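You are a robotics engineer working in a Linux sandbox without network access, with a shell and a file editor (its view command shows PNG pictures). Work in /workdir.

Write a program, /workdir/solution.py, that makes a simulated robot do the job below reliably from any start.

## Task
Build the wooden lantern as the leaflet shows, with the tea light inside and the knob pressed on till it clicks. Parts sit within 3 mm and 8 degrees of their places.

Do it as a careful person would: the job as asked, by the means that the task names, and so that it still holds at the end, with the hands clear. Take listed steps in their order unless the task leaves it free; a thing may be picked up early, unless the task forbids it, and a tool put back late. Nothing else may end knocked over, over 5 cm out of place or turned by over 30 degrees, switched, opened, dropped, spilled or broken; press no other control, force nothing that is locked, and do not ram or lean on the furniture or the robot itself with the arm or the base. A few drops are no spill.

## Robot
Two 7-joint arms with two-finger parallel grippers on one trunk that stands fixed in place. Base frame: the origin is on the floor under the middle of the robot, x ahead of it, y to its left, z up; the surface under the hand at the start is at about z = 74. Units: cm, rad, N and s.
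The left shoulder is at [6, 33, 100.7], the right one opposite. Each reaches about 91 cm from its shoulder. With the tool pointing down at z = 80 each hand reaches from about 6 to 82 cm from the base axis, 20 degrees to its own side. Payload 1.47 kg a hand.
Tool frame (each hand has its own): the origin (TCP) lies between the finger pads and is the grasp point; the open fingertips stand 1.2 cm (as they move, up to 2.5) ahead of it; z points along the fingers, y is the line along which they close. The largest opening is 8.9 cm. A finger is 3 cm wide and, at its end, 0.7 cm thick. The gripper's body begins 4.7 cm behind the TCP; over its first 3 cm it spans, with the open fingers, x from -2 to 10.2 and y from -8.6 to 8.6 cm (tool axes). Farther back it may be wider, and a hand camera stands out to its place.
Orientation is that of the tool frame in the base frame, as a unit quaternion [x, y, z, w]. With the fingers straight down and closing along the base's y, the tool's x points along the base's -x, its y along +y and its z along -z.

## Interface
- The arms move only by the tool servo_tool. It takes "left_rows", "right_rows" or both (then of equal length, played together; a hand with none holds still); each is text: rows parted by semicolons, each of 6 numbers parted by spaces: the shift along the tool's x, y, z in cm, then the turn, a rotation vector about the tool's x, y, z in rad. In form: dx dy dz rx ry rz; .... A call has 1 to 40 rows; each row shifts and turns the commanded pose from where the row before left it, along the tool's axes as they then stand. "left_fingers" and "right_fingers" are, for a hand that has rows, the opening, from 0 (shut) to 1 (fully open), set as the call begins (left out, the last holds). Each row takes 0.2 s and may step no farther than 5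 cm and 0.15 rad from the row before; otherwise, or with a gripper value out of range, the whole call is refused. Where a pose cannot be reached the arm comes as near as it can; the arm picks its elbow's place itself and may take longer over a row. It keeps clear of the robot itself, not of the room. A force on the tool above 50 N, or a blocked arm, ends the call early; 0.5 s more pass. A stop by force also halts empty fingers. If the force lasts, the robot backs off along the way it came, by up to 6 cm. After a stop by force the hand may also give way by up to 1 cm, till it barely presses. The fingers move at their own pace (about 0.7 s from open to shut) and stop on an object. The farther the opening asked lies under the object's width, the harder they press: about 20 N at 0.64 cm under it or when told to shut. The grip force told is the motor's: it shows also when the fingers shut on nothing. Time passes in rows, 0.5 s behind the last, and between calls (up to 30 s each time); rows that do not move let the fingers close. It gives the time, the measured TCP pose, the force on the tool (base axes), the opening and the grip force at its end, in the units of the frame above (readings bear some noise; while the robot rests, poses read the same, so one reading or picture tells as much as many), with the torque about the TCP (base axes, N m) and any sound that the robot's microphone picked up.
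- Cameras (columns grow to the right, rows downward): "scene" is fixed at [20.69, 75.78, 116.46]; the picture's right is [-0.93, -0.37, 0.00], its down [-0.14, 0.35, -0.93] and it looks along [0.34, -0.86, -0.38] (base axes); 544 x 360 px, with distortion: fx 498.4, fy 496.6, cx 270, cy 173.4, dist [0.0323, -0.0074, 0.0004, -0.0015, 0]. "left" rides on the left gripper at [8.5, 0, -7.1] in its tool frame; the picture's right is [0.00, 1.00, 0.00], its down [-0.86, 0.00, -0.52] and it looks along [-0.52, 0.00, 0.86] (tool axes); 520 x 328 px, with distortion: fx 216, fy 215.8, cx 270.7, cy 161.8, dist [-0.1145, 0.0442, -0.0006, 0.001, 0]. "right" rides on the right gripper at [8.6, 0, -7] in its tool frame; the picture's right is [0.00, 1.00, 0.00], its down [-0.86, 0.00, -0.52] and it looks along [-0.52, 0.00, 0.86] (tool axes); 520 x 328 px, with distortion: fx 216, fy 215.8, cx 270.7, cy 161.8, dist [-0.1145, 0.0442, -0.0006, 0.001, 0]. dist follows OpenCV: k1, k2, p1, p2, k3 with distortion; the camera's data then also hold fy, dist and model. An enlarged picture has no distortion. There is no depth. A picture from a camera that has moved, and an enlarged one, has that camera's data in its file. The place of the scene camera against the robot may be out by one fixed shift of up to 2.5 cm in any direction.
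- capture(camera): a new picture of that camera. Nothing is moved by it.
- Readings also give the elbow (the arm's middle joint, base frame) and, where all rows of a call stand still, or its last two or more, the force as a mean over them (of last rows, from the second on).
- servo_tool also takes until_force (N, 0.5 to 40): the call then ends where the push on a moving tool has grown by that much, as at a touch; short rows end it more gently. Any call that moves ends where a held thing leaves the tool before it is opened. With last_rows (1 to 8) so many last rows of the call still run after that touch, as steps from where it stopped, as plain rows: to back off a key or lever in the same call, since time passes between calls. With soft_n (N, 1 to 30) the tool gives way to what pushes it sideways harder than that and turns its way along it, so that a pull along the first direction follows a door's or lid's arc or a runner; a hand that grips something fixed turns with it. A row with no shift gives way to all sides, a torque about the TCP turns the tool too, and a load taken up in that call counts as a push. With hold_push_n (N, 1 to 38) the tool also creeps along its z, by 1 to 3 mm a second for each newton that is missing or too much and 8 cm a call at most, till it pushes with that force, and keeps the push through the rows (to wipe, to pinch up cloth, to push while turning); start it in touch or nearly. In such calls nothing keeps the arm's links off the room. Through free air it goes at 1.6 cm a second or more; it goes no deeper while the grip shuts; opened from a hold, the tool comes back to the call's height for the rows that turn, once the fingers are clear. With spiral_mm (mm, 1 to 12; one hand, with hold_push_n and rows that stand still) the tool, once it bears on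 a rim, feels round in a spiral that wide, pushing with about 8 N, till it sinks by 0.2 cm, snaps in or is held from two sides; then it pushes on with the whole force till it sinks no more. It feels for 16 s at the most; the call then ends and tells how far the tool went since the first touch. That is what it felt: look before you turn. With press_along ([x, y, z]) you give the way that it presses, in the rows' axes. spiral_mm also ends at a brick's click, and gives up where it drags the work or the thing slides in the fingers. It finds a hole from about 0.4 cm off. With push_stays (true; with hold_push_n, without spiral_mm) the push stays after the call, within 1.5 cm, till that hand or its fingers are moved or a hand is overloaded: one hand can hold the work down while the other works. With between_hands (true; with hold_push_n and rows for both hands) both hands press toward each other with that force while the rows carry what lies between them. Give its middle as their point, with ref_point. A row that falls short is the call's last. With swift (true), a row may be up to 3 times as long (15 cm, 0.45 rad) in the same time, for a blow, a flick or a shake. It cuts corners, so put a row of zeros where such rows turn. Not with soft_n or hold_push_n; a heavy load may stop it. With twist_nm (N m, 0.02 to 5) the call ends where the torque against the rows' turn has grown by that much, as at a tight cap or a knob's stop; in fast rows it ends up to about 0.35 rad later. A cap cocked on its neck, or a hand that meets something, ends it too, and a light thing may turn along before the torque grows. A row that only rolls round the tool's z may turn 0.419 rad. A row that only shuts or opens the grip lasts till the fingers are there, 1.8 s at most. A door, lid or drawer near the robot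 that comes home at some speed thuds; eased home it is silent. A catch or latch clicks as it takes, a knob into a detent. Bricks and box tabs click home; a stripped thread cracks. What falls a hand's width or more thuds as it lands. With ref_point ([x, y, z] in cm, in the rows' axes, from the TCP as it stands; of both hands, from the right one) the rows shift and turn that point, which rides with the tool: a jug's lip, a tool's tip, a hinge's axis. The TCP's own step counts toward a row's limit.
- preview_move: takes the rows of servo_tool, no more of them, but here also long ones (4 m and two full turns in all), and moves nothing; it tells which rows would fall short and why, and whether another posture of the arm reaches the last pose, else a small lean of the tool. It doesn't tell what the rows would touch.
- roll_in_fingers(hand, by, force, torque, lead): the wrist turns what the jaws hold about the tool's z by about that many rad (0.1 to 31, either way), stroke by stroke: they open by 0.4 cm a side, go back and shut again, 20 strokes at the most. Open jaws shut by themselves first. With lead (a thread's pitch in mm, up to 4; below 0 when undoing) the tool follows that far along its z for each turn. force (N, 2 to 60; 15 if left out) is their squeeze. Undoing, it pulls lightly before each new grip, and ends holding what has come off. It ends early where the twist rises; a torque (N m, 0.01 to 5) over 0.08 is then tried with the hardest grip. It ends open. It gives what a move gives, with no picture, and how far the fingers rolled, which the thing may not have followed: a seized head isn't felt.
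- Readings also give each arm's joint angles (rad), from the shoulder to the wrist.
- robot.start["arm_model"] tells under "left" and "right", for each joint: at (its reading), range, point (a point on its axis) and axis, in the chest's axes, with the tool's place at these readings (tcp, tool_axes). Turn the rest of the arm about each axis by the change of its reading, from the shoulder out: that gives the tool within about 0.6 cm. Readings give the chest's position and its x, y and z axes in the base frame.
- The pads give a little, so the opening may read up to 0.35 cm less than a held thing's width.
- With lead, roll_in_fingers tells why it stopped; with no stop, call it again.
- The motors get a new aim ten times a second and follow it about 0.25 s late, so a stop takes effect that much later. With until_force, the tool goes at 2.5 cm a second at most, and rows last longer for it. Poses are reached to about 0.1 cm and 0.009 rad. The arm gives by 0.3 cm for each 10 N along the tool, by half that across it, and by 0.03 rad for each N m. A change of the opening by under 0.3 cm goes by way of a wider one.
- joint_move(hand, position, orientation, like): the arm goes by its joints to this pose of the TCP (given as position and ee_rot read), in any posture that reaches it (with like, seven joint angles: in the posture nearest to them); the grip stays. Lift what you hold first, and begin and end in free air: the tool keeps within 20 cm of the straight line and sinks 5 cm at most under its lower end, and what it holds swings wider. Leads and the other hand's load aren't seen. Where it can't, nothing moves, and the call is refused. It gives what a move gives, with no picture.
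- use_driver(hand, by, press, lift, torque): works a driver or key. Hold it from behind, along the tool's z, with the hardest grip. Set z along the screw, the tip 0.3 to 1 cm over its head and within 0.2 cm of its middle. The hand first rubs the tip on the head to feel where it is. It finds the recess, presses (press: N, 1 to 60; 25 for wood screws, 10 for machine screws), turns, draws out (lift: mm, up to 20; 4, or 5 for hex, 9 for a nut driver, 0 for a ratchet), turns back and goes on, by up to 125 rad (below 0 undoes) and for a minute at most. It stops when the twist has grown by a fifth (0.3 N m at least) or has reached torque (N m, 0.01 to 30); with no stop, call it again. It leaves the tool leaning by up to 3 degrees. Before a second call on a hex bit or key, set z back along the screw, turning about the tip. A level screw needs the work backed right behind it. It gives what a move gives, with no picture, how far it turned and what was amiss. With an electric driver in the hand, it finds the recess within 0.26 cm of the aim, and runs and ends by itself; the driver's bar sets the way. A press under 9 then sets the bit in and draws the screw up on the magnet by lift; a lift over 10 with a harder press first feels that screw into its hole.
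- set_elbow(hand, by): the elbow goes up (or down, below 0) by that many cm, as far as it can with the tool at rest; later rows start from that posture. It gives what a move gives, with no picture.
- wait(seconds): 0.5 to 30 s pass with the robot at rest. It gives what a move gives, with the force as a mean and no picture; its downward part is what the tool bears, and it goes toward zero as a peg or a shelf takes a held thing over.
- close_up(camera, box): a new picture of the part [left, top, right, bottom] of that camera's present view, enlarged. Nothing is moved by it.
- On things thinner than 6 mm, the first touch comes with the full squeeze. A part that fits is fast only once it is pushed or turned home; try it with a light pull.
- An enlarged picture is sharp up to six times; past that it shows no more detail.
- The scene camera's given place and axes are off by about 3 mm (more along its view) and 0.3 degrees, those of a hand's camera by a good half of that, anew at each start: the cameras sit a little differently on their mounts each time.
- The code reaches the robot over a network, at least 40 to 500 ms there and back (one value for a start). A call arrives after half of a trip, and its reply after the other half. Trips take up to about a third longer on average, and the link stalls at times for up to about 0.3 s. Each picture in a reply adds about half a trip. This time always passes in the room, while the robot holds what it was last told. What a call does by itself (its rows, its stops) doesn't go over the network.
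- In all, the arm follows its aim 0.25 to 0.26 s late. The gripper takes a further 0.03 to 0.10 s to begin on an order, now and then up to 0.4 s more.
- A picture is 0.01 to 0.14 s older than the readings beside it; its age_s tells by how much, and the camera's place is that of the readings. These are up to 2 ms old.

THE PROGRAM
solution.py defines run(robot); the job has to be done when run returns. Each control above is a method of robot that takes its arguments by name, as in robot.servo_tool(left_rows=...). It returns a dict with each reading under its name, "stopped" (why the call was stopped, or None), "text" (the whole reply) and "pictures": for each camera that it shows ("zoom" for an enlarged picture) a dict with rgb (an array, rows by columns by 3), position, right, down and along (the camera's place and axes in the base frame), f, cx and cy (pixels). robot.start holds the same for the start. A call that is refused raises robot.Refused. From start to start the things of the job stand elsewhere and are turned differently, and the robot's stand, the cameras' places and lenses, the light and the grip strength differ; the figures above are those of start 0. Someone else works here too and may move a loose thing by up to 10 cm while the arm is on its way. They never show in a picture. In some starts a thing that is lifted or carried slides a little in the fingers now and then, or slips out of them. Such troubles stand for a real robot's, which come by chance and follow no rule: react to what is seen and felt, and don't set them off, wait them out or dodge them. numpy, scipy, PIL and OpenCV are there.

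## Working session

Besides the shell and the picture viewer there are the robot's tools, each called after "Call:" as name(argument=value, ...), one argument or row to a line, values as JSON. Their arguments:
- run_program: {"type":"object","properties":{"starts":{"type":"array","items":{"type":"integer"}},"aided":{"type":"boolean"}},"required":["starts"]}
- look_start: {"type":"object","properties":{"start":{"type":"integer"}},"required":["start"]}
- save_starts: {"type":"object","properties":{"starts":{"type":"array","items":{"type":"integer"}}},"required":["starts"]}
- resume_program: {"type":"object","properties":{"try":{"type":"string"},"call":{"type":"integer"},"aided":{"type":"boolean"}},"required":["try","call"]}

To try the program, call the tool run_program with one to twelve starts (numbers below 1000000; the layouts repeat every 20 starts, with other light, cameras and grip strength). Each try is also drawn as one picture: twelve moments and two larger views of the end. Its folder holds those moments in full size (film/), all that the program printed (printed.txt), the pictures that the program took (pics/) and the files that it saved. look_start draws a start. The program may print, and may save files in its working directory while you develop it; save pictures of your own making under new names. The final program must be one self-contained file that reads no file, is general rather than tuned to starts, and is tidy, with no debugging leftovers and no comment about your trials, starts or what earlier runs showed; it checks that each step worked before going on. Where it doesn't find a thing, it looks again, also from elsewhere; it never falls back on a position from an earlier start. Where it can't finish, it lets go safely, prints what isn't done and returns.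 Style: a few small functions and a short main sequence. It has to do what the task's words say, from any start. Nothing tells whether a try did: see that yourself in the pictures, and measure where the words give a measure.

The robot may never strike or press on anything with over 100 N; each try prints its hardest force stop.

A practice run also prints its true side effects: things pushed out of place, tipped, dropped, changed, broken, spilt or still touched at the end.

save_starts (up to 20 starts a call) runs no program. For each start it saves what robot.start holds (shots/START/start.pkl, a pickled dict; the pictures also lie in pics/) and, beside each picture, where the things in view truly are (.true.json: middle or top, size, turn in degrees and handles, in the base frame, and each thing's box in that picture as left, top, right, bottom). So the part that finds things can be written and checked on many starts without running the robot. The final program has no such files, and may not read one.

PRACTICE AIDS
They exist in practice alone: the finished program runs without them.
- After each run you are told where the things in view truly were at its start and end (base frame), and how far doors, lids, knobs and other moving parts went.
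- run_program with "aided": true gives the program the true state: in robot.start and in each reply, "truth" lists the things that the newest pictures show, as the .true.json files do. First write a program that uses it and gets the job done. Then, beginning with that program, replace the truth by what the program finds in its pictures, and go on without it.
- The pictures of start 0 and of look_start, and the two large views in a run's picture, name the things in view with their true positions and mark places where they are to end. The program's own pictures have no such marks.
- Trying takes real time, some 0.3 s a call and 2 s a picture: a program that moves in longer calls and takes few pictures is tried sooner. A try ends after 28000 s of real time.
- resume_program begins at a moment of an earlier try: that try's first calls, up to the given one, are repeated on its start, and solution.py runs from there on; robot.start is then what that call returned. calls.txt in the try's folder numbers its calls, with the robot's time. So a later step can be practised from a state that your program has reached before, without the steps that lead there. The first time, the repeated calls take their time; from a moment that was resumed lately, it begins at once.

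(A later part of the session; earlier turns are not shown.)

```bash
cd /workdir && ls && cat mk.sh && wc -l src/* && cat src/1_geo* src/3_arm*
```

```text
__pycache__
dev
mk.sh
pics
runs
shots
solution.py
src
src_v1
src_v2
start0
v
#!/bin/sh
cd /workdir; cat src/[1-9]_*.py "$@" > solution.py; python3 -m py_compile solution.py
  221 src/1_geo.py
  273 src/2_vision.py
  232 src/3_arm.py
  208 src/4_bench.py
  230 src/5_plan.py
  243 src/6_build.py
 1407 total
"""Builds the wooden lantern: base, tea light, posts, panels, frame, roof, knob.

Every part has a model made of coloured convex solids. The models are fitted to the colour
edges in the hand cameras' pictures, and they serve to choose grasps that touch nothing else.
Poses are 4 x 4 matrices in the base frame, lengths are in cm.
"""
import collections
import contextlib
import functools
import itertools

import cv2
import numpy as np
from numpy.linalg import inv, norm
from scipy.ndimage import gaussian_filter1d, map_coordinates
from scipy.optimize import least_squares
from scipy.spatial import ConvexHull
from scipy.spatial.transform import Rotation

RANDOM = np.random.default_rng(0)


class Trouble(Exception):
    """A step did not work out."""


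class Stuck(Trouble):
    """A part cannot be found or cannot be reached, and asking again will hardly change that."""


class LanternMoved(Trouble):
    """The lantern is not where it was last seen."""


# ---------------------------------------------------------------- poses

def pose(shift=(0, 0, 0), turn=(0, 0, 0)):
    T = np.eye(4)
    T[:3, :3] = Rotation.from_rotvec(turn).as_matrix()
    T[:3, 3] = shift
    return T


def screw(T):
    """Shift and rotation vector of a pose."""
    return np.r_[T[:3, 3], Rotation.from_matrix(T[:3, :3]).as_rotvec()]


def spin(degrees, axis=2):
    return pose(turn=np.radians(degrees) * np.eye(3)[axis])


def shifted(T, shift):
    return T + np.outer(np.append(shift, 0), (0, 0, 0, 1))


def raised(T, height):
    return shifted(T, (0, 0, height))


def apply(T, points):
    return np.asarray(points, float) @ T[:3, :3].T + T[:3, 3]


def pointing_down(at, yaw=0, lean=0):
    """Tool pose; with lean above 0 the fingers point away from the camera's side."""
    return pose(at) @ spin(yaw) @ spin(180 - lean, 1)


def heading(T):
    """Split a tool pose into a yaw and the tilt that follows it."""
    x, y, z, w = Rotation.from_matrix((T @ spin(180, 1))[:3, :3]).as_quat()
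    yaw = np.degrees(2 * np.arctan2(z, w))
    return yaw, screw(T @ spin(180, 1) @ spin(-yaw))[3:]


# ---------------------------------------------------------------- shapes

class Solid:
    """A convex body of one colour."""

    def __init__(self, colour, points, planes=None):
        self.colour, self.points = colour, np.array(points, float)
        if planes is None:
            planes = np.unique(ConvexHull(self.points).equations.round(5), axis=0)
        self.planes, self.low, self.high = planes, self.points.min(axis=0), self.points.max(axis=0)

    def moved(self, T):
        normals = self.planes[:, :3] @ T[:3, :3].T
        return Solid(self.colour, apply(T, self.points), np.c_[normals, self.planes[:, 3] - normals @ T[:3, 3]])

    def distance(self, points):
        return (points @ self.planes[:, :3].T + self.planes[:, 3]).max(axis=-1)

    def hit(self, eye, rays, margin=0):
        """How far along each ray the body, grown by the margin, is met; infinite where it is missed."""
        slope = rays @ self.planes[:, :3].T + 1e-12
        reach = (margin - eye @ self.planes[:, :3].T - self.planes[:, 3]) / slope
        enter = np.where(slope < 0, reach, 0).max(axis=1)
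        leave = np.where(slope > 0, reach, np.inf).min(axis=1)
        return np.where(enter < leave, enter, np.inf)


def box(colour, xs, ys, zs):
    return Solid(colour, list(itertools.product(xs, ys, zs)))


def square(colour, levels, at=(0, 0)):
    """Square body from (half width, height) pairs."""
    return Solid(colour, [(at[0] + i * r, at[1] + j * r, z) for r, z in levels for i, j in CORNERS])


def turned(colour, levels):
    """Round body from (radius, height) pairs."""
    angles = np.radians(np.arange(0, 360, 15))
    return Solid(colour, [(r * np.cos(a), r * np.sin(a), z) for r, z in levels for a in angles])


CORNERS = [(1, 1), (1, -1), (-1, -1), (-1, 1)]
PITCH = 4.2
BASE_TOP, RECESS, POST, FRAME, TENON = 1.8, 0.6, 10.45, 1.2, 1.1
EAVE, BLOCK = 0.75, 5.2
HOLES = [(i * PITCH, j * PITCH) for i, j in CORNERS]

SHAPES = {
    'base': [square('blue', [(5.7, 0), (5.8, 0.12), (5.8, 1.72), (5.72, BASE_TOP)]),
             turned('wood', [(1.99, BASE_TOP), (1.99, BASE_TOP + 0.002)])]
    + [square('wood', [(0.52, BASE_TOP), (0.52, BASE_TOP + 0.002)], at) for at in HOLES],
    'tea light': [turned('white', [(1.82, 0), (1.9, 0.08), (1.9, 1.82), (1.82, 1.9)]),
                  turned('wood', [(0.3, 1.9), (0.48, 2.5), (0.06, 3.9)])],
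    'post': [square('white', [(0.32, 0), (0.32, POST)], (0.58 * i, 0.58 * j)) for i, j in CORNERS]
    + [square('white', [(0.5, 0), (0.5, POST - 0.002)]),
       square('wood', [(0.35, -TENON), (0.5, 0.15 - TENON), (0.5, 0)]),
       square('wood', [(0.5, POST), (0.5, POST + TENON - 0.15), (0.35, POST + TENON)])],
    'panel': [Solid('pink', [(i * x, j * 0.2, z) for x, z in [(3.4, 0), (3.65, 0.25), (3.65, 10.35)]
                             for i, j in CORNERS])],
    'frame': [square('white', [(5.7, 0), (5.8, 0.12), (5.8, 1.08), (5.7, FRAME)])]
    + [square('wood', [(r, -0.002), (r, FRAME + 0.002)], at) for r, at in [(2.8, (0, 0))] + [(0.55, at) for at in HOLES]],
    'roof': [square('blue', [(5.3, EAVE), (5.3, 1.15), (1.65, 3.65)]),
             square('blue', [(1.5, 3.65), (1.5, BLOCK)]),
             square('wood', [(2.6, 0), (2.75, 0.15), (2.75, EAVE)]),
             turned('wood', [(0.4, BLOCK), (0.4, 6.05), (0.27, 6.2)])],
    'knob': [turned('red', [(0.9, 0.3), (1.24, 0.95), (1.24, 1.85), (0.95, 2.35), (0.35, 2.6)]),
             turned('red', [(0.9, 0), (0.9, 0.3)])],
}
HEART = [(0, 3.6), (1.9, 5.6), (2.15, 6.5), (1.8, 7.1), (1.1, 7.3)]
ROUND, REVERSIBLE = ('tea light', 'knob'), ('post', 'frame')
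CUTOUTS = {'panel': Solid('', [(i * x, j, z) for x, z in HEART for i, j in CORNERS]),
           'frame': square('', [(2.8, -1), (2.8, 2)])}
COLOURS = {'blue': (-0.22, 0.33, 0.22), 'white': (0.02, -0.04, 0.16), 'pink': (0.46, 0.06, 0.22),
           'red': (1.15, 0.13, 0.42), 'wood': (0.22, -0.34, 0.19)}


class Part:
    def __init__(self, kind, where, shape=None):
        self.kind, self.pose, self.shape = kind, where, list(shape or SHAPES[kind])
        self.centre = (np.min([s.low for s in self.shape], 0) + np.max([s.high for s in self.shape], 0)) / 2
        self.doubted_at, self.put_off, self.failures = np.zeros(3), 0, []

    def solids(self, where=None):
        return [s.moved(self.pose if where is None else where) for s in self.shape]

    def points(self, where=None):
        return apply(self.pose if where is None else where, np.concatenate([s.points for s in self.shape]))

    def middle(self, where=None):
        return apply(self.pose if where is None else where, self.centre)

    def tipped(self, turn):
        """That turn, made about the part's middle."""
        return pose(self.centre) @ turn @ pose(-self.centre)


def fingertip(opening):
    """How far the fingertips stand ahead of the TCP; they swing on links of 5.5 cm."""
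    return np.sqrt(5.5 ** 2 - (opening / 2 - 0.9) ** 2) - 3.0


@functools.cache
def gripper(opening):
    """The hand in its tool frame: pads, fingers, links, palm, body and camera."""
    tip, y = fingertip(opening), opening / 2
    finger = [box('dark', (-1.55, 1.55), (y, y + 0.72), (tip - 4.6, tip)),
              box('dark', (-1.0, 1.0), (y, y + 1.45), (tip - 4.6, tip - 0.8)),
              Solid('dark', [(x, b, z) for x in (-1.7, 1.7) for b, z in
                             [(y, tip - 3.9), (y + 1.9, tip - 3.9), (y + 4.2, -4.7), (y + 4.2, -8), (1, -8)]])]
    return (finger + [s.moved(spin(180)) for s in finger]
            + [box('dark', (-2, 2), (-3.2, 3.2), (-7.7, -4.6)), box('dark', (-3.8, 3.8), (-5.2, 5.2), (-24, -7.7)),
               box('dark', (6.3, 10.4), (-2.5, 2.5), (-11, -4.7))])


def skin(solids, spacing=0.4):
    """Points along the solids' edges and across their faces."""
    pairs = [pair for s in solids for pair in itertools.combinations(s.points, 2)]
    points = np.concatenate([np.linspace(a, b, int(norm(b - a) / 0.9) + 2) for a, b in pairs])
    return points[np.unique(np.round(points / spacing), axis=0, return_index=True)[1]]


@functools.cache
def hand_skin(opening):
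    solids = gripper(opening)
    return np.r_[skin(solids[0:2] + solids[3:5]), skin([solids[2]] + solids[5:], 1.5)]


def within(obstacles, low, high):
    return [s for s in obstacles if (s.high > low).all() and (s.low < high).all()]


def distances(points, obstacles):
    """Distance from each point to the obstacles, up to 3 cm."""
    least = np.full(len(points), 3.0)
    for s in within(obstacles, points.min(axis=0) - 3, points.max(axis=0) + 3):
        near = ((points > s.low - 3) & (points < s.high + 3)).all(axis=1)
        least[near] = np.minimum(least[near], s.distance(points[near]))
    return least


def headroom(points, obstacles, margin):
    """How far the points have to rise to pass over the obstacles by the margin."""
    near = within(obstacles, points.min(axis=0) - margin, points.max(axis=0) + (margin, margin, 100))
    return max([100 - s.hit(points + (0, 0, 100), np.array([0, 0, -1]), margin).min() for s in near] + [0])


# ---------------------------------------------------------------- moving

OPEN, UPPER_ARM, FOREARM = 8.9, 29.8, 35.1
CAMERA = pose((8.5, 0, -7.1)) @ spin(-31.2, 1) @ spin(90)
WRIST_BALL = 6.5 * Rotation.create_group('I').apply((0, 0.6, 0.8))
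Posture = collections.namedtuple('Posture', 'wrist length bearing twist bend roll')


class Arm:
    """One arm with its hand and camera.

    It keeps track of the commanded pose (aim), of the part in its fingers (load) and of that part's pose there (held).
    """

    def __init__(self, robot, side):
        self.robot, self.side, self.reading = robot, side, robot.start
        self.sign = 1 if side == 'left' else -1
        self.shoulder = np.add(robot.start['chest position'], robot.start['arm_model'][side]['point'][1])
        self.rest = pointing_down((34, 40 * self.sign, 110), 150 * self.sign)
        self.aim, self.mount_error, self.heard = self.pose, np.eye(4), ''
        self.load, self.held, self.width = None, None, None

    def read(self, name):
        return np.array(self.reading[f'{self.side}_{name}'])

    @property
    def pose(self):
        return pose(self.read('position'), Rotation.from_quat(self.read('ee_rot')).as_rotvec())

    @property
    def opening(self):
        return float(self.read('gripper_width'))

    def posture(self, T):
        """The wrist's place and the joints' rough angles (degrees) for a tool pose, with the elbow up."""
        fingers, neck = T[:3, 2], T[:3, 3] - 24.7 * T[:3, 2] - self.shoulder
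        wrist = neck
        for _ in range(3):
            length, bearing = norm(wrist), np.arctan2(wrist[1], wrist[0])
            fold = np.arccos(min((FOREARM ** 2 + length ** 2 - UPPER_ARM ** 2) / (2 * FOREARM * length), 1))
            pitch = np.arcsin(wrist[2] / length) - fold - 0.22
            c, s, cp, sp = np.cos(bearing), np.sin(bearing), np.cos(pitch), np.sin(pitch)
            ahead, aside, up = np.array([(c * cp, s * cp, sp), (-s, c, 0), (-c * sp, -s * sp, cp)])
            twist = np.arctan(-(fingers @ aside) * (fingers @ up) / ((fingers @ up) ** 2 + 0.05))
            x, y = (np.cos(twist) * aside + np.sin(twist) * up) @ T[:3, :2]
            roll = np.arctan2(x, -y)
            wrist = neck - 7.6 * T[:3, :2] @ (np.cos(roll), np.sin(roll))
        bend = np.arctan2(np.copysign(np.hypot(fingers @ up, fingers @ aside), -fingers @ up), fingers @ ahead)
        twist = np.arctan2(abs(fingers @ aside), abs(fingers @ up) + 0.3)
        return Posture(wrist + self.shoulder, norm(wrist), *np.degrees((bearing, twist, bend, roll)))

    def strain(self, T):
        """Cost of a pose: 0 where it is easy, above 10 where the arm can hardly take it."""
        p = self.posture(T)
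        excess = (p.length - 61.5, 24 - p.length, -self.sign * p.bearing - 50, p.twist - 45, 12 - p.bend, abs(p.roll) - 138)
        return np.maximum(excess, 0) ** 2 @ (2, 0.33, 0.2, 0.03, 0.1, 0.025)

    def within_reach(self, T):
        inward = np.r_[self.shoulder[:2] - T[:2, 3], 0]
        for _ in range(60):
            if self.posture(T).length < 63.8:
                break
            T = shifted(T, 0.5 * inward / norm(inward))
        return T

    def body(self, T, opening=OPEN):
        """Points on the hand and the wrist at a tool pose."""
        return np.r_[apply(T, hand_skin(opening)), self.posture(T).wrist + WRIST_BALL]

    def winding(self, T):
        """Yaw of the tool, counted so that turning between two poses never passes the last joint's end stop."""
        p = self.posture(T)
        middle = 180 + p.bearing + (self.sign * np.degrees(self.read('joint angles')[6]) if T is self.aim else p.roll)
        return middle + (heading(T)[0] - middle + 180) % 360 - 180

    def call(self, control, **arguments):
        """Make a call that moves the arm. Tells why it was stopped, and notices when the load is lost."""
        self.reading = control(**arguments)
        self.heard += str(self.reading.get('heard') or '')
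        if self.load:
            self.load.pose = self.pose @ self.held
            if self.opening < max(0.4 * self.width, self.width - 0.8):
                kind, self.load, self.aim = self.load.kind, None, self.pose
                raise Trouble(f'the {kind} slipped out of the fingers')
        return self.reading['stopped']

    def play(self, poses, opening=None, **options):
        """Pass through the poses, one row each. Tells whether the move was stopped."""
        for start in range(0, len(poses), 40):
            chain = [self.aim] + poses[start:start + 40]
            rows = [screw(inv(a) @ b) for a, b in zip(chain, chain[1:])]
            options[self.side + '_rows'] = ';'.join(' '.join(f'{v:.5f}' for v in row) for row in rows)
            if opening is not None:
                options[self.side + '_fingers'] = opening / OPEN
            stopped, self.aim = self.call(self.robot.servo_tool, **options), chain[-1]
            if stopped:
                line = [a @ pose(k * r[:3], k * r[3:]) for a, r in zip(chain, rows) for k in np.linspace(0, 1, 9)]
                nearest = min(line, key=lambda T: norm(T[:3, 3] - self.pose[:3, 3]))
                self.aim = nearest if "row's line" in stopped else self.pose
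                return True
        return False

    def line(self, goal, step, start=None):
        """Poses on the straight way to the goal."""
        start = self.aim if start is None else start
        way = screw(inv(start) @ goal)
        count = int(max(norm(way[:3]) / step, norm(way[3:]) / 0.13)) + 1
        return [start @ pose(way[:3] * k, way[3:] * k) for k in np.arange(1, count + 1) / count]

    def move(self, goal, step=3.0, opening=None, **options):
        return self.play(self.line(goal, step), opening, **options)

    def grip(self, opening):
        self.play([self.aim], opening)

    def trim(self, share):
        """In free air, draw the believed aim toward the measured pose."""
        off = share * screw(inv(self.aim) @ self.pose)
        self.aim = self.aim @ pose(off[:3], off[3:])

    def glide(self, poses, opening=None):
        """Move through free air."""
        if self.play(poses, opening):
            raise Trouble(f'the {self.side} arm was stopped on its way: ' + self.reading['stopped'])

    def lags(self):
        off = screw(inv(self.aim) @ self.pose)
        return norm(off[:3]) > 0.9 or norm(off[3:]) > 0.05

    def swing(self, goal):
        """Go to a pose high above the bench by the joints, and end with the elbow up."""
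        p = self.posture(goal)
        like = np.radians([-self.sign * p.bearing, 0, 0, 100, 0, p.bend, self.sign * p.roll])
        try:
            stopped = self.call(self.robot.joint_move, hand=self.side, position=goal[:3, 3].tolist(),
                                orientation=Rotation.from_matrix(goal[:3, :3]).as_quat().tolist(), like=like.tolist())
        except self.robot.Refused:
            return False
        self.aim = self.pose
        return not stopped

    def rise(self, level):
        if self.aim[2, 3] < level:
            self.glide(self.line(self.within_reach(raised(self.aim, level - self.aim[2, 3])), 3.0))

    def route(self, goal, obstacles):
        """Waypoints from above the aim to above the goal, just high enough for the hand and its load."""
        ends = np.array([np.r_[T[:3, 3], self.winding(T), heading(T)[1]] for T in (self.aim, goal)])
        count = int(abs((ends[1] - ends[0]) / (3, 3, 3, 7, 0.1, 0.1, 0.1)).max()) + 2
        way = [pose(x[:3], x[4:]) @ pointing_down((0, 0, 0), x[3]) for x in np.linspace(*ends, count)]
        load = skin(self.load.solids(self.held), 1.0) if self.load else np.zeros((0, 3))
        heights = [T[2, 3] + headroom(np.r_[self.body(T), apply(T, load)], obstacles, 2.5 if self.load else 3.5)
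                   for T in map(self.within_reach, way)]
        return [self.within_reach(raised(T, min(max(heights[:i + 2]), max(heights[max(i - 1, 0):])) - T[2, 3]))
                for i, T in enumerate(way)]

    def cross(self, goal, obstacles, opening):
        """Follow the route. Where the wrist turns over on it, go back the same way, as nothing else undoes that."""
        poses, pace = [self.aim], 2.5 if self.load else 4.5
        for waypoint in self.route(goal, obstacles):
            poses += self.line(waypoint, pace, poses[-1])
        self.glide(poses[1:], opening)
        if abs(self.read('joint angles')[4]) > 2.3:
            self.glide(poses[-2::-1])
            raise Trouble(f'the {self.side} wrist cannot turn that way')

    def travel(self, goal, obstacles, opening=None):
        """Rise, cross over the obstacles while turning, and come down on the goal."""
        self.cross(goal, obstacles, opening)
        if abs(self.read('joint angles')[2]) > 1.1 or self.lags():
            self.rise(112 if self.load else 106)
            self.swing(self.aim)
            self.cross(goal, obstacles, opening)
        if norm(goal - self.aim) > 0.01 and not self.lags():
            self.glide(self.line(goal, 2.5))
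        if self.lags():
            self.aim = self.pose
            raise Trouble(f'the {self.side} arm does not get to where it should')
        self.trim(0.3)

    def settle(self, goal, point, tolerance):
        """Nudge the tool until a point that rides on it is at its place for the goal, or until it touches."""
        for attempt in range(10):
            nudge = 0.03 * (attempt > 0) * np.array([np.cos(2.4 * attempt), np.sin(2.4 * attempt), 0])
            if self.move(shifted(goal, nudge), 0.4, until_force=6):
                return
            self.trim(0.3)
            if (abs(apply(self.pose, point) - apply(goal, point)) < tolerance).all():
                return

    def view(self, points=None):
        """A picture; where points are given, one enlarged to just hold them."""
        if points is None:
            return View(self, self.robot.capture(camera=self.side)['pictures'][self.side])
        whole = View(self, self.robot.start['pictures'][self.side])
        whole.given = self.pose @ CAMERA
        pixels, size = whole.project(points), np.array(whole.rgb.shape[1::-1])
        low, high = np.clip([pixels.min(axis=0) - 10, pixels.max(axis=0) + 10], 0, size)
        half = size / 2 * np.clip(((high - low) / size).max(), 1 / 6, 1)
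        middle = np.clip((low + high) / 2, half, size - half)
        frame = [int(v) for v in np.r_[middle - half, middle + half]]
        return View(self, self.robot.close_up(camera=self.side, box=frame)['pictures']['zoom'])


def looking_at(point, distance, yaw, tilt, aside=0):
    """Tool pose whose camera sees the point from that far, tilted from the vertical and turned aside."""
    tool = pointing_down((0, 0, 0), yaw, tilt - 31.2)
    sight = apply(tool @ CAMERA @ spin(aside, 1), (0, 0, distance))
    return pose(np.asarray(point) - sight) @ tool


def look(arm, point, distance, obstacles, yaw, tilt, aside=0):
    """Bring the open hand to a clear, easy pose near the wished one, from which it sees the point."""
    choices = []
    for turn, lean, back in itertools.product(range(-180, 180, 20), (0, 12, -12, 24, -24, -40, -55), (0, 5, 10)):
        T = looking_at(point, distance + back, yaw + turn, tilt + lean, aside)
        choices.append((abs(turn) / 25 + abs(lean) / 8 + back / 3 + 2 * arm.strain(T), T))
    best, lowest = None, np.inf
    for cost, T in sorted(choices, key=lambda choice: choice[0]):
        if cost < lowest:
            cost += 10 * (3 - distances(arm.body(T), obstacles).min())
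            best, lowest = (T, cost) if cost < lowest else (best, lowest)
    arm.travel(best, obstacles, OPEN)


def park(arm, obstacles):
    if norm(arm.aim[:3, 3] - arm.rest[:3, 3]) > 2:
        arm.rise(105)
        if not arm.swing(arm.rest):
            arm.travel(arm.rest, obstacles)
```

```bash
cd /workdir && cat src/2_vision*
```

```text
# ---------------------------------------------------------------- seeing

FINE, WIDE = (0.7, 0.3, 0.12), (1.2, 0.6, 0.3, 0.12)


class View:
    """One picture of a hand camera."""

    def __init__(self, arm, picture):
        self.arm, self.picture, self.rgb = arm, picture, picture['rgb'].astype(np.float32)
        self.given = np.eye(4)
        self.given[:3] = np.c_[picture['right'], picture['down'], picture['along'], picture['position']]
        self.f, self.fy = picture['f'], picture.get('fy', picture['f'])
        self.distortion = np.array(picture.get('dist', np.zeros(5)), float)
        self.hand = [s.moved(arm.pose) for s in gripper(arm.opening)[:6]]
        self.masks = {}

    @property
    def camera(self):
        return self.given @ self.arm.mount_error

    def project(self, points):
        x, y, z = np.moveaxis(apply(inv(self.camera), points), -1, 0)
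        x, y = x / np.maximum(z, 0.5), y / np.maximum(z, 0.5)
        k1, k2, p1, p2, k3 = self.distortion
        r2 = np.minimum(x * x + y * y, 3.0)
        gain = 1 + r2 * (k1 + r2 * (k2 + r2 * k3))
        u = x * gain + 2 * p1 * x * y + p2 * (r2 + 2 * x * x)
        v = y * gain + 2 * p2 * x * y + p1 * (r2 + 2 * y * y)
        return np.stack([self.f * u + self.picture['cx'], self.fy * v + self.picture['cy']], -1)

    def rays(self, pixels):
        lens = np.array([[self.f, 0, self.picture['cx']], [0, self.fy, self.picture['cy']], [0, 0, 1]])
        flat = cv2.undistortPoints(np.float32(pixels).reshape(-1, 1, 2), lens, self.distortion)[:, 0]
        rays = np.c_[flat, np.ones(len(flat))] @ self.camera[:3, :3].T
        return rays / norm(rays, axis=1, keepdims=True)

    def covers(self, pixels, margin=0):
        return ((pixels > margin) & (pixels < np.array(self.rgb.shape[1::-1]) - 1 - margin)).all(axis=-1)

    def mask(self, colour):
        """How much each pixel has that colour, from 0 to 1."""
        if colour not in self.masks:
            r, g, b = np.moveaxis(cv2.GaussianBlur(self.rgb, (0, 0), 0.7) + 2, -1, 0)
            red, blue, spread = COLOURS[colour]
            off = np.hypot(np.log(r / g) - red, np.log(b / g) - blue) / spread
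            lit = np.clip((np.maximum(r, b) - (55 if colour == 'white' else 22)) / 15, 0, 1)
            self.masks[colour] = np.clip(2.5 - 2 * off, 0, 1) * lit
        return self.masks[colour]


def sample(image, pixels):
    return map_coordinates(image, [pixels[..., 1], pixels[..., 0]], order=1, mode='nearest')


def outline(view, solids, others):
    """Points on the colour edges of the solids that the view should show.

    Gives the points, their outward normals in the picture and the colours inside and outside.
    """
    points, normals, owners = [], [], []
    for index, solid in enumerate(solids):
        pixels = view.project(solid.points)
        ring = cv2.convexHull(pixels.astype(np.float32), returnPoints=False)[:, 0]
        sides = pixels[np.roll(ring, -1)] - pixels[ring]
        lengths = norm(sides, axis=1) + 1e-9
        ends = np.cumsum(lengths)
        along = np.arange(1.5, ends[-1], np.clip(ends[-1] / 120, 3, 9))
        side = np.searchsorted(ends, along)
        share = ((ends[side] - along) / lengths[side])[:, None]
        points.append(solid.points[ring[side]] * share + solid.points[np.roll(ring, -1)[side]] * (1 - share))
        normals.append(sides[side, ::-1] * (1, -1) / lengths[side, None])
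        owners.append(np.full(len(side), index))
    points, normals, owners = (np.concatenate(a) for a in (points, normals, owners))
    everything = solids + others + view.hand
    eye, rays = view.camera[:3, 3], points - view.camera[:3, 3]
    pixel = normals @ view.camera[:3, :2].T * (rays @ view.camera[:3, 2])[:, None] / view.f
    colours = np.array([s.colour for s in everything] + [''])
    first = []
    for step in (-0.7, 1.0, 3.0):
        depths = [s.hit(eye, rays + step * pixel) for s in everything] + [np.full(len(rays), 1e6)]
        first.append(np.argmin(depths, axis=0))
    inner, outer, beyond = (colours[i] for i in first)
    keep = ((first[0] == owners) & (outer != inner) & (outer == beyond) & (outer != 'dark')
            & ((inner != 'wood') | (outer != '')) & view.covers(view.project(points), 4))
    return points[keep], normals[keep], inner[keep], outer[keep]


def find_edges(view, solids, others, span):
    """Search up to span cm across the expected edges. Gives points, normals, found pixels and hits."""
    points, normals, inner, outer = outline(view, solids, others)
    expected = view.project(points)
    if not len(points):
        return points, normals, expected, np.zeros(0, bool)
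    limit = max(2.5, span * view.f / np.median(norm(points - view.camera[:3, 3], axis=1)))
    steps = np.arange(-limit - 3, limit + 3, 0.5)
    lines = expected[:, None] + normals[:, None] * steps[:, None]
    profile = np.zeros(lines.shape[:2])
    for colour in (set(inner) | set(outer)) - {'', 'wood'}:
        profile += sample(view.mask(colour), lines) * (1.0 * (inner == colour) - (outer == colour))[:, None]
    drop = -gaussian_filter1d(profile, 2.5, axis=1, order=1) * 6.3
    best = (drop * (1 - 0.5 * (steps / limit) ** 2) * (abs(steps) <= limit)).argmax(axis=1)
    found = expected + normals * steps[best, None]
    across = np.arange(-2.5, 2.6, 0.5)
    for _ in range(2):
        lines = found[:, None] + normals[:, None] * across[:, None]
        shades = np.stack([sample(view.rgb[..., c], lines) for c in range(3)], -1)
        contrast = shades[:, :2].mean(axis=1) - shades[:, -2:].mean(axis=1)
        slope = np.maximum(-(np.diff(shades, axis=1) * contrast[:, None]).sum(axis=2), 1e-6) ** 2
        found = found + normals * (slope @ (across[1:] - 0.25) / slope.sum(axis=1))[:, None]
    return points, normals, found, (drop[np.arange(len(best)), best] > 0.35) & view.covers(found, 2)


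def misfit(view, edges, change=np.eye(4)):
    """Pixels by which the found edges lie off the model after that change of its pose."""
    points, normals, found, hits = edges
    return ((view.project(apply(change, points[hits])) - found[hits]) * normals[hits]).sum(axis=1)


def agreement(views, solids, others):
    """Share of the expected edge points that the pictures bear out; the worst picture counts for half."""
    edges = [find_edges(view, solids, others, 0.1) for view in views]
    good = np.array([(abs(misfit(view, e)) < 1.0 + view.f / 800).sum() for view, e in zip(views, edges)])
    expected = np.array([len(e[0]) for e in edges])
    overall = good.sum() / max(expected.sum(), 15)
    return (overall + (good / np.maximum(expected, 1)).min(where=expected >= 15, initial=overall)) / 2


def fit(views, part, guess, slack, others, axes=None, spans=FINE):
    """Fit a part's pose to the views. Gives the pose and its agreement with them.

    Slack is how far the guess may be off, along and about the axes (if none: level ones through the part).
    """
    axes, change = pose(part.middle(guess)) if axes is None else axes, np.zeros(6)

    def changed(x):
        return axes @ pose(x[:3], x[3:]) @ inv(axes) @ guess

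    for span in spans:
        where = changed(change)
        edges = [find_edges(view, part.solids(where), others, span) for view in views]

        def residuals(x):
            moved = changed(x) @ inv(where)
            off = np.concatenate([misfit(view, e, moved) for view, e in zip(views, edges)]) / max(0.5, 4 * span)
            return np.r_[np.sign(off) * np.sqrt(np.log1p(off ** 2)), 2 * x / slack]

        change = least_squares(residuals, change, x_scale=np.array(slack), max_nfev=15).x
    return changed(change), agreement(views, part.solids(changed(change)), others)


def calibrate(arm, views, base, others):
    """Find the error of the camera's mount, and the base's pose, from several views of the base."""
    x = np.zeros(12)
    for span in (1.2, 0.6, 0.25, 0.12, 0.1):
        where = base.pose @ pose(x[6:9], x[9:])
        arm.mount_error = pose(x[:3], x[3:6])
        edges = [find_edges(view, base.solids(where), others, span) for view in views]

        def residuals(x):
            arm.mount_error = pose(x[:3], x[3:6])
            moved = base.pose @ pose(x[6:9], x[9:]) @ inv(where)
            off = np.concatenate([misfit(view, e, moved) for view, e in zip(views, edges)]) / max(0.5, 6 * span)
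            return np.r_[np.sign(off) * np.sqrt(np.log1p(off ** 2)), x[:3] / 0.1, x[3:6] / 0.001]

        x = least_squares(residuals, x, x_scale=np.tile([1, 1, 1, 0.03, 0.03, 0.03], 2), max_nfev=20).x
    arm.mount_error, where = pose(x[:3], x[3:6]), base.pose @ pose(x[6:9], x[9:])
    return where, agreement(views, base.solids(where), others)


CELL = 0.2
GRID = np.stack(np.meshgrid(np.arange(10, 100, CELL), np.arange(-75, 65, CELL), indexing='ij'), -1)


def colour_map(views, colour, heights):
    """Top view: the share of the pictures that show the colour at each place and those heights."""
    total, count = 0, 0.3
    for view, height in itertools.product(views, heights):
        pixels = view.project(np.dstack([GRID, np.full(GRID.shape[:2], height)])).astype(np.float32)
        clear = cv2.erode((view.rgb.max(axis=2) > 52).astype(np.float32), np.ones((3, 3)))
        clear[int(0.9 * len(clear)):] = 0
        total += cv2.remap(view.mask(colour) * clear, pixels, None, cv2.INTER_LINEAR)
        count += cv2.remap(clear, pixels, None, cv2.INTER_LINEAR)
    return total / count


def cells(points):
    """Outline of the points in sixteenths of a map's cells."""
    return cv2.convexHull(np.int32(points[:, ::-1] / CELL * 16))


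def footprint(solids):
    """Two averaging kernels: the solids' painted top view, and the rim around it."""
    half = int(max(abs(s.points[:, :2]).max() for s in solids) / CELL) + 8
    inside = np.zeros((2 * half + 1, 2 * half + 1), np.uint8)
    for s in sorted(solids, key=lambda s: s.points[:, 2].max()):
        painted = s.colour != 'wood' or np.ptp(s.points[:, 2]) > 0.1
        cv2.fillConvexPoly(inside, cells(s.points[:, :2] + half * CELL), int(painted), shift=4)
    away = cv2.distanceTransform(1 - inside, cv2.DIST_L2, 5) * CELL
    rim = (away > 0.3) & (away < 1.3)
    return np.float32(inside / inside.sum()), np.float32(rim / rim.sum())


def spot(views, solids, heights, yaws, taken=()):
    """The likeliest place of an upright shape in the pictures, as a pose on the floor, or None."""
    own = colour_map(views, solids[0].colour, heights)
    rim_value = 0.4 * colour_map(views, 'wood', heights) - 0.6 * own
    scores = []
    for yaw in yaws:
        inside, rim = footprint([s.moved(spin(yaw)) for s in solids])
        scores.append(cv2.filter2D(own, -1, inside) + cv2.filter2D(rim_value, -1, rim))
    best = np.max(scores, axis=0)
    for solid in taken:
        best[cv2.fillConvexPoly(np.zeros(best.shape), cells(solid.points[:, :2] - GRID[0, 0]), 1, shift=4) > 0] = -1
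    cell = np.unravel_index(best.argmax(), best.shape)
    return pose(np.r_[GRID[cell], 0]) @ spin(yaws[np.argmax(scores, axis=0)[cell]]) if best[cell] > 0.3 else None


class Clues:
    """What some pictures say about where a stray part may lie among the known things."""

    def __init__(self, views, part, others):
        self.views, self.part, self.maps = views, part, []
        colour = part.shape[0].colour
        for view in views:
            rows, columns = view.rgb.shape[:2]
            rays, eye = view.rays(np.dstack(np.meshgrid(range(1, columns, 3), range(1, rows, 3)))), view.camera[:3, 3]
            depth = np.min([s.hit(eye, rays) for s in others + view.hand], axis=0).clip(0, 500)
            alike = np.min([s.hit(eye, rays, 0.25) if s.colour == colour else depth + 9 for s in others], axis=0)
            depth, explained = (cv2.resize(np.float32(a).reshape((rows + 1) // 3, -1), (columns, rows), interpolation=0)
                                for a in (depth, alike < depth + 0.5))
            self.maps.append((np.minimum(2 * view.mask(colour) - 1, 1 - explained), depth))

    def backing(self, points):
        """From -1 to 1: how far the pictures show the part's colour at the points; 0 where they are hidden."""
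        total = 0
        for view, (colour, depth) in zip(self.views, self.maps):
            pixels = view.project(points)
            covered = view.covers(pixels)
            u, v = np.moveaxis(np.int32(pixels * covered[..., None] + 0.5), -1, 0)
            total += colour[v, u] * covered * (norm(points - view.camera[:3, 3], axis=-1) < depth[v, u] + 0.4)
        return total / len(self.views)

    def probes(self, count):
        """Points in and around the part, weighted by whether they should show its colour."""
        painted = [s for s in self.part.shape if s.colour == self.part.shape[0].colour]
        corners = np.concatenate([s.points for s in painted])
        grown = np.minimum(np.ptp(corners, axis=0), 1.2)
        points = RANDOM.uniform(corners.min(axis=0) - grown, corners.max(axis=0) + grown, (30 * count, 3))
        away = distances(points, painted)
        inside, outside = points[away < 0][:2 * count], points[away > 0.4][:count]
        signs = np.sign(CUTOUTS[self.part.kind].distance(inside)) if self.part.kind in CUTOUTS else np.ones(len(inside))
        return np.r_[inside, outside], np.r_[signs / len(inside), np.full(count, -0.5 / count)]

    def rate(self, poses):
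        points, weights = self.probes(400)
        return np.array([self.backing(apply(T, points)) @ weights for T in poses])

    def tumble(self, places, axes):
        """Let copies of the part tumble about the axes, from those places toward the poses that are backed best."""
        points, weights = self.probes(35)
        places = places[np.argsort(-self.backing(places))[:240]]
        turns = Rotation.from_rotvec(RANDOM.uniform(-np.pi, np.pi, places.shape) * axes).as_matrix()
        for scale in np.geomspace(1, 0.08, 16):
            sizes = scale * np.linspace(0, 1, 14)[:, None, None] * RANDOM.normal(size=(2, 14, len(places), 3))
            places = places + 2 * sizes[0]
            turns = Rotation.from_rotvec(0.7 * sizes[1].reshape(-1, 3) * axes).as_matrix().reshape(14, -1, 3, 3) @ turns
            scores = self.backing((points - self.part.centre) @ turns.swapaxes(2, 3) + places[:, :, None]) @ weights
            kept = np.argsort(-scores.max(axis=0))[:int(0.85 * scores.shape[1])]
            places, turns = (a[scores.argmax(axis=0)[kept], kept] for a in (places, turns))
        return [pose(at, Rotation.from_matrix(R).as_rotvec()) @ pose(-self.part.centre) for at, R in zip(places, turns)]
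```

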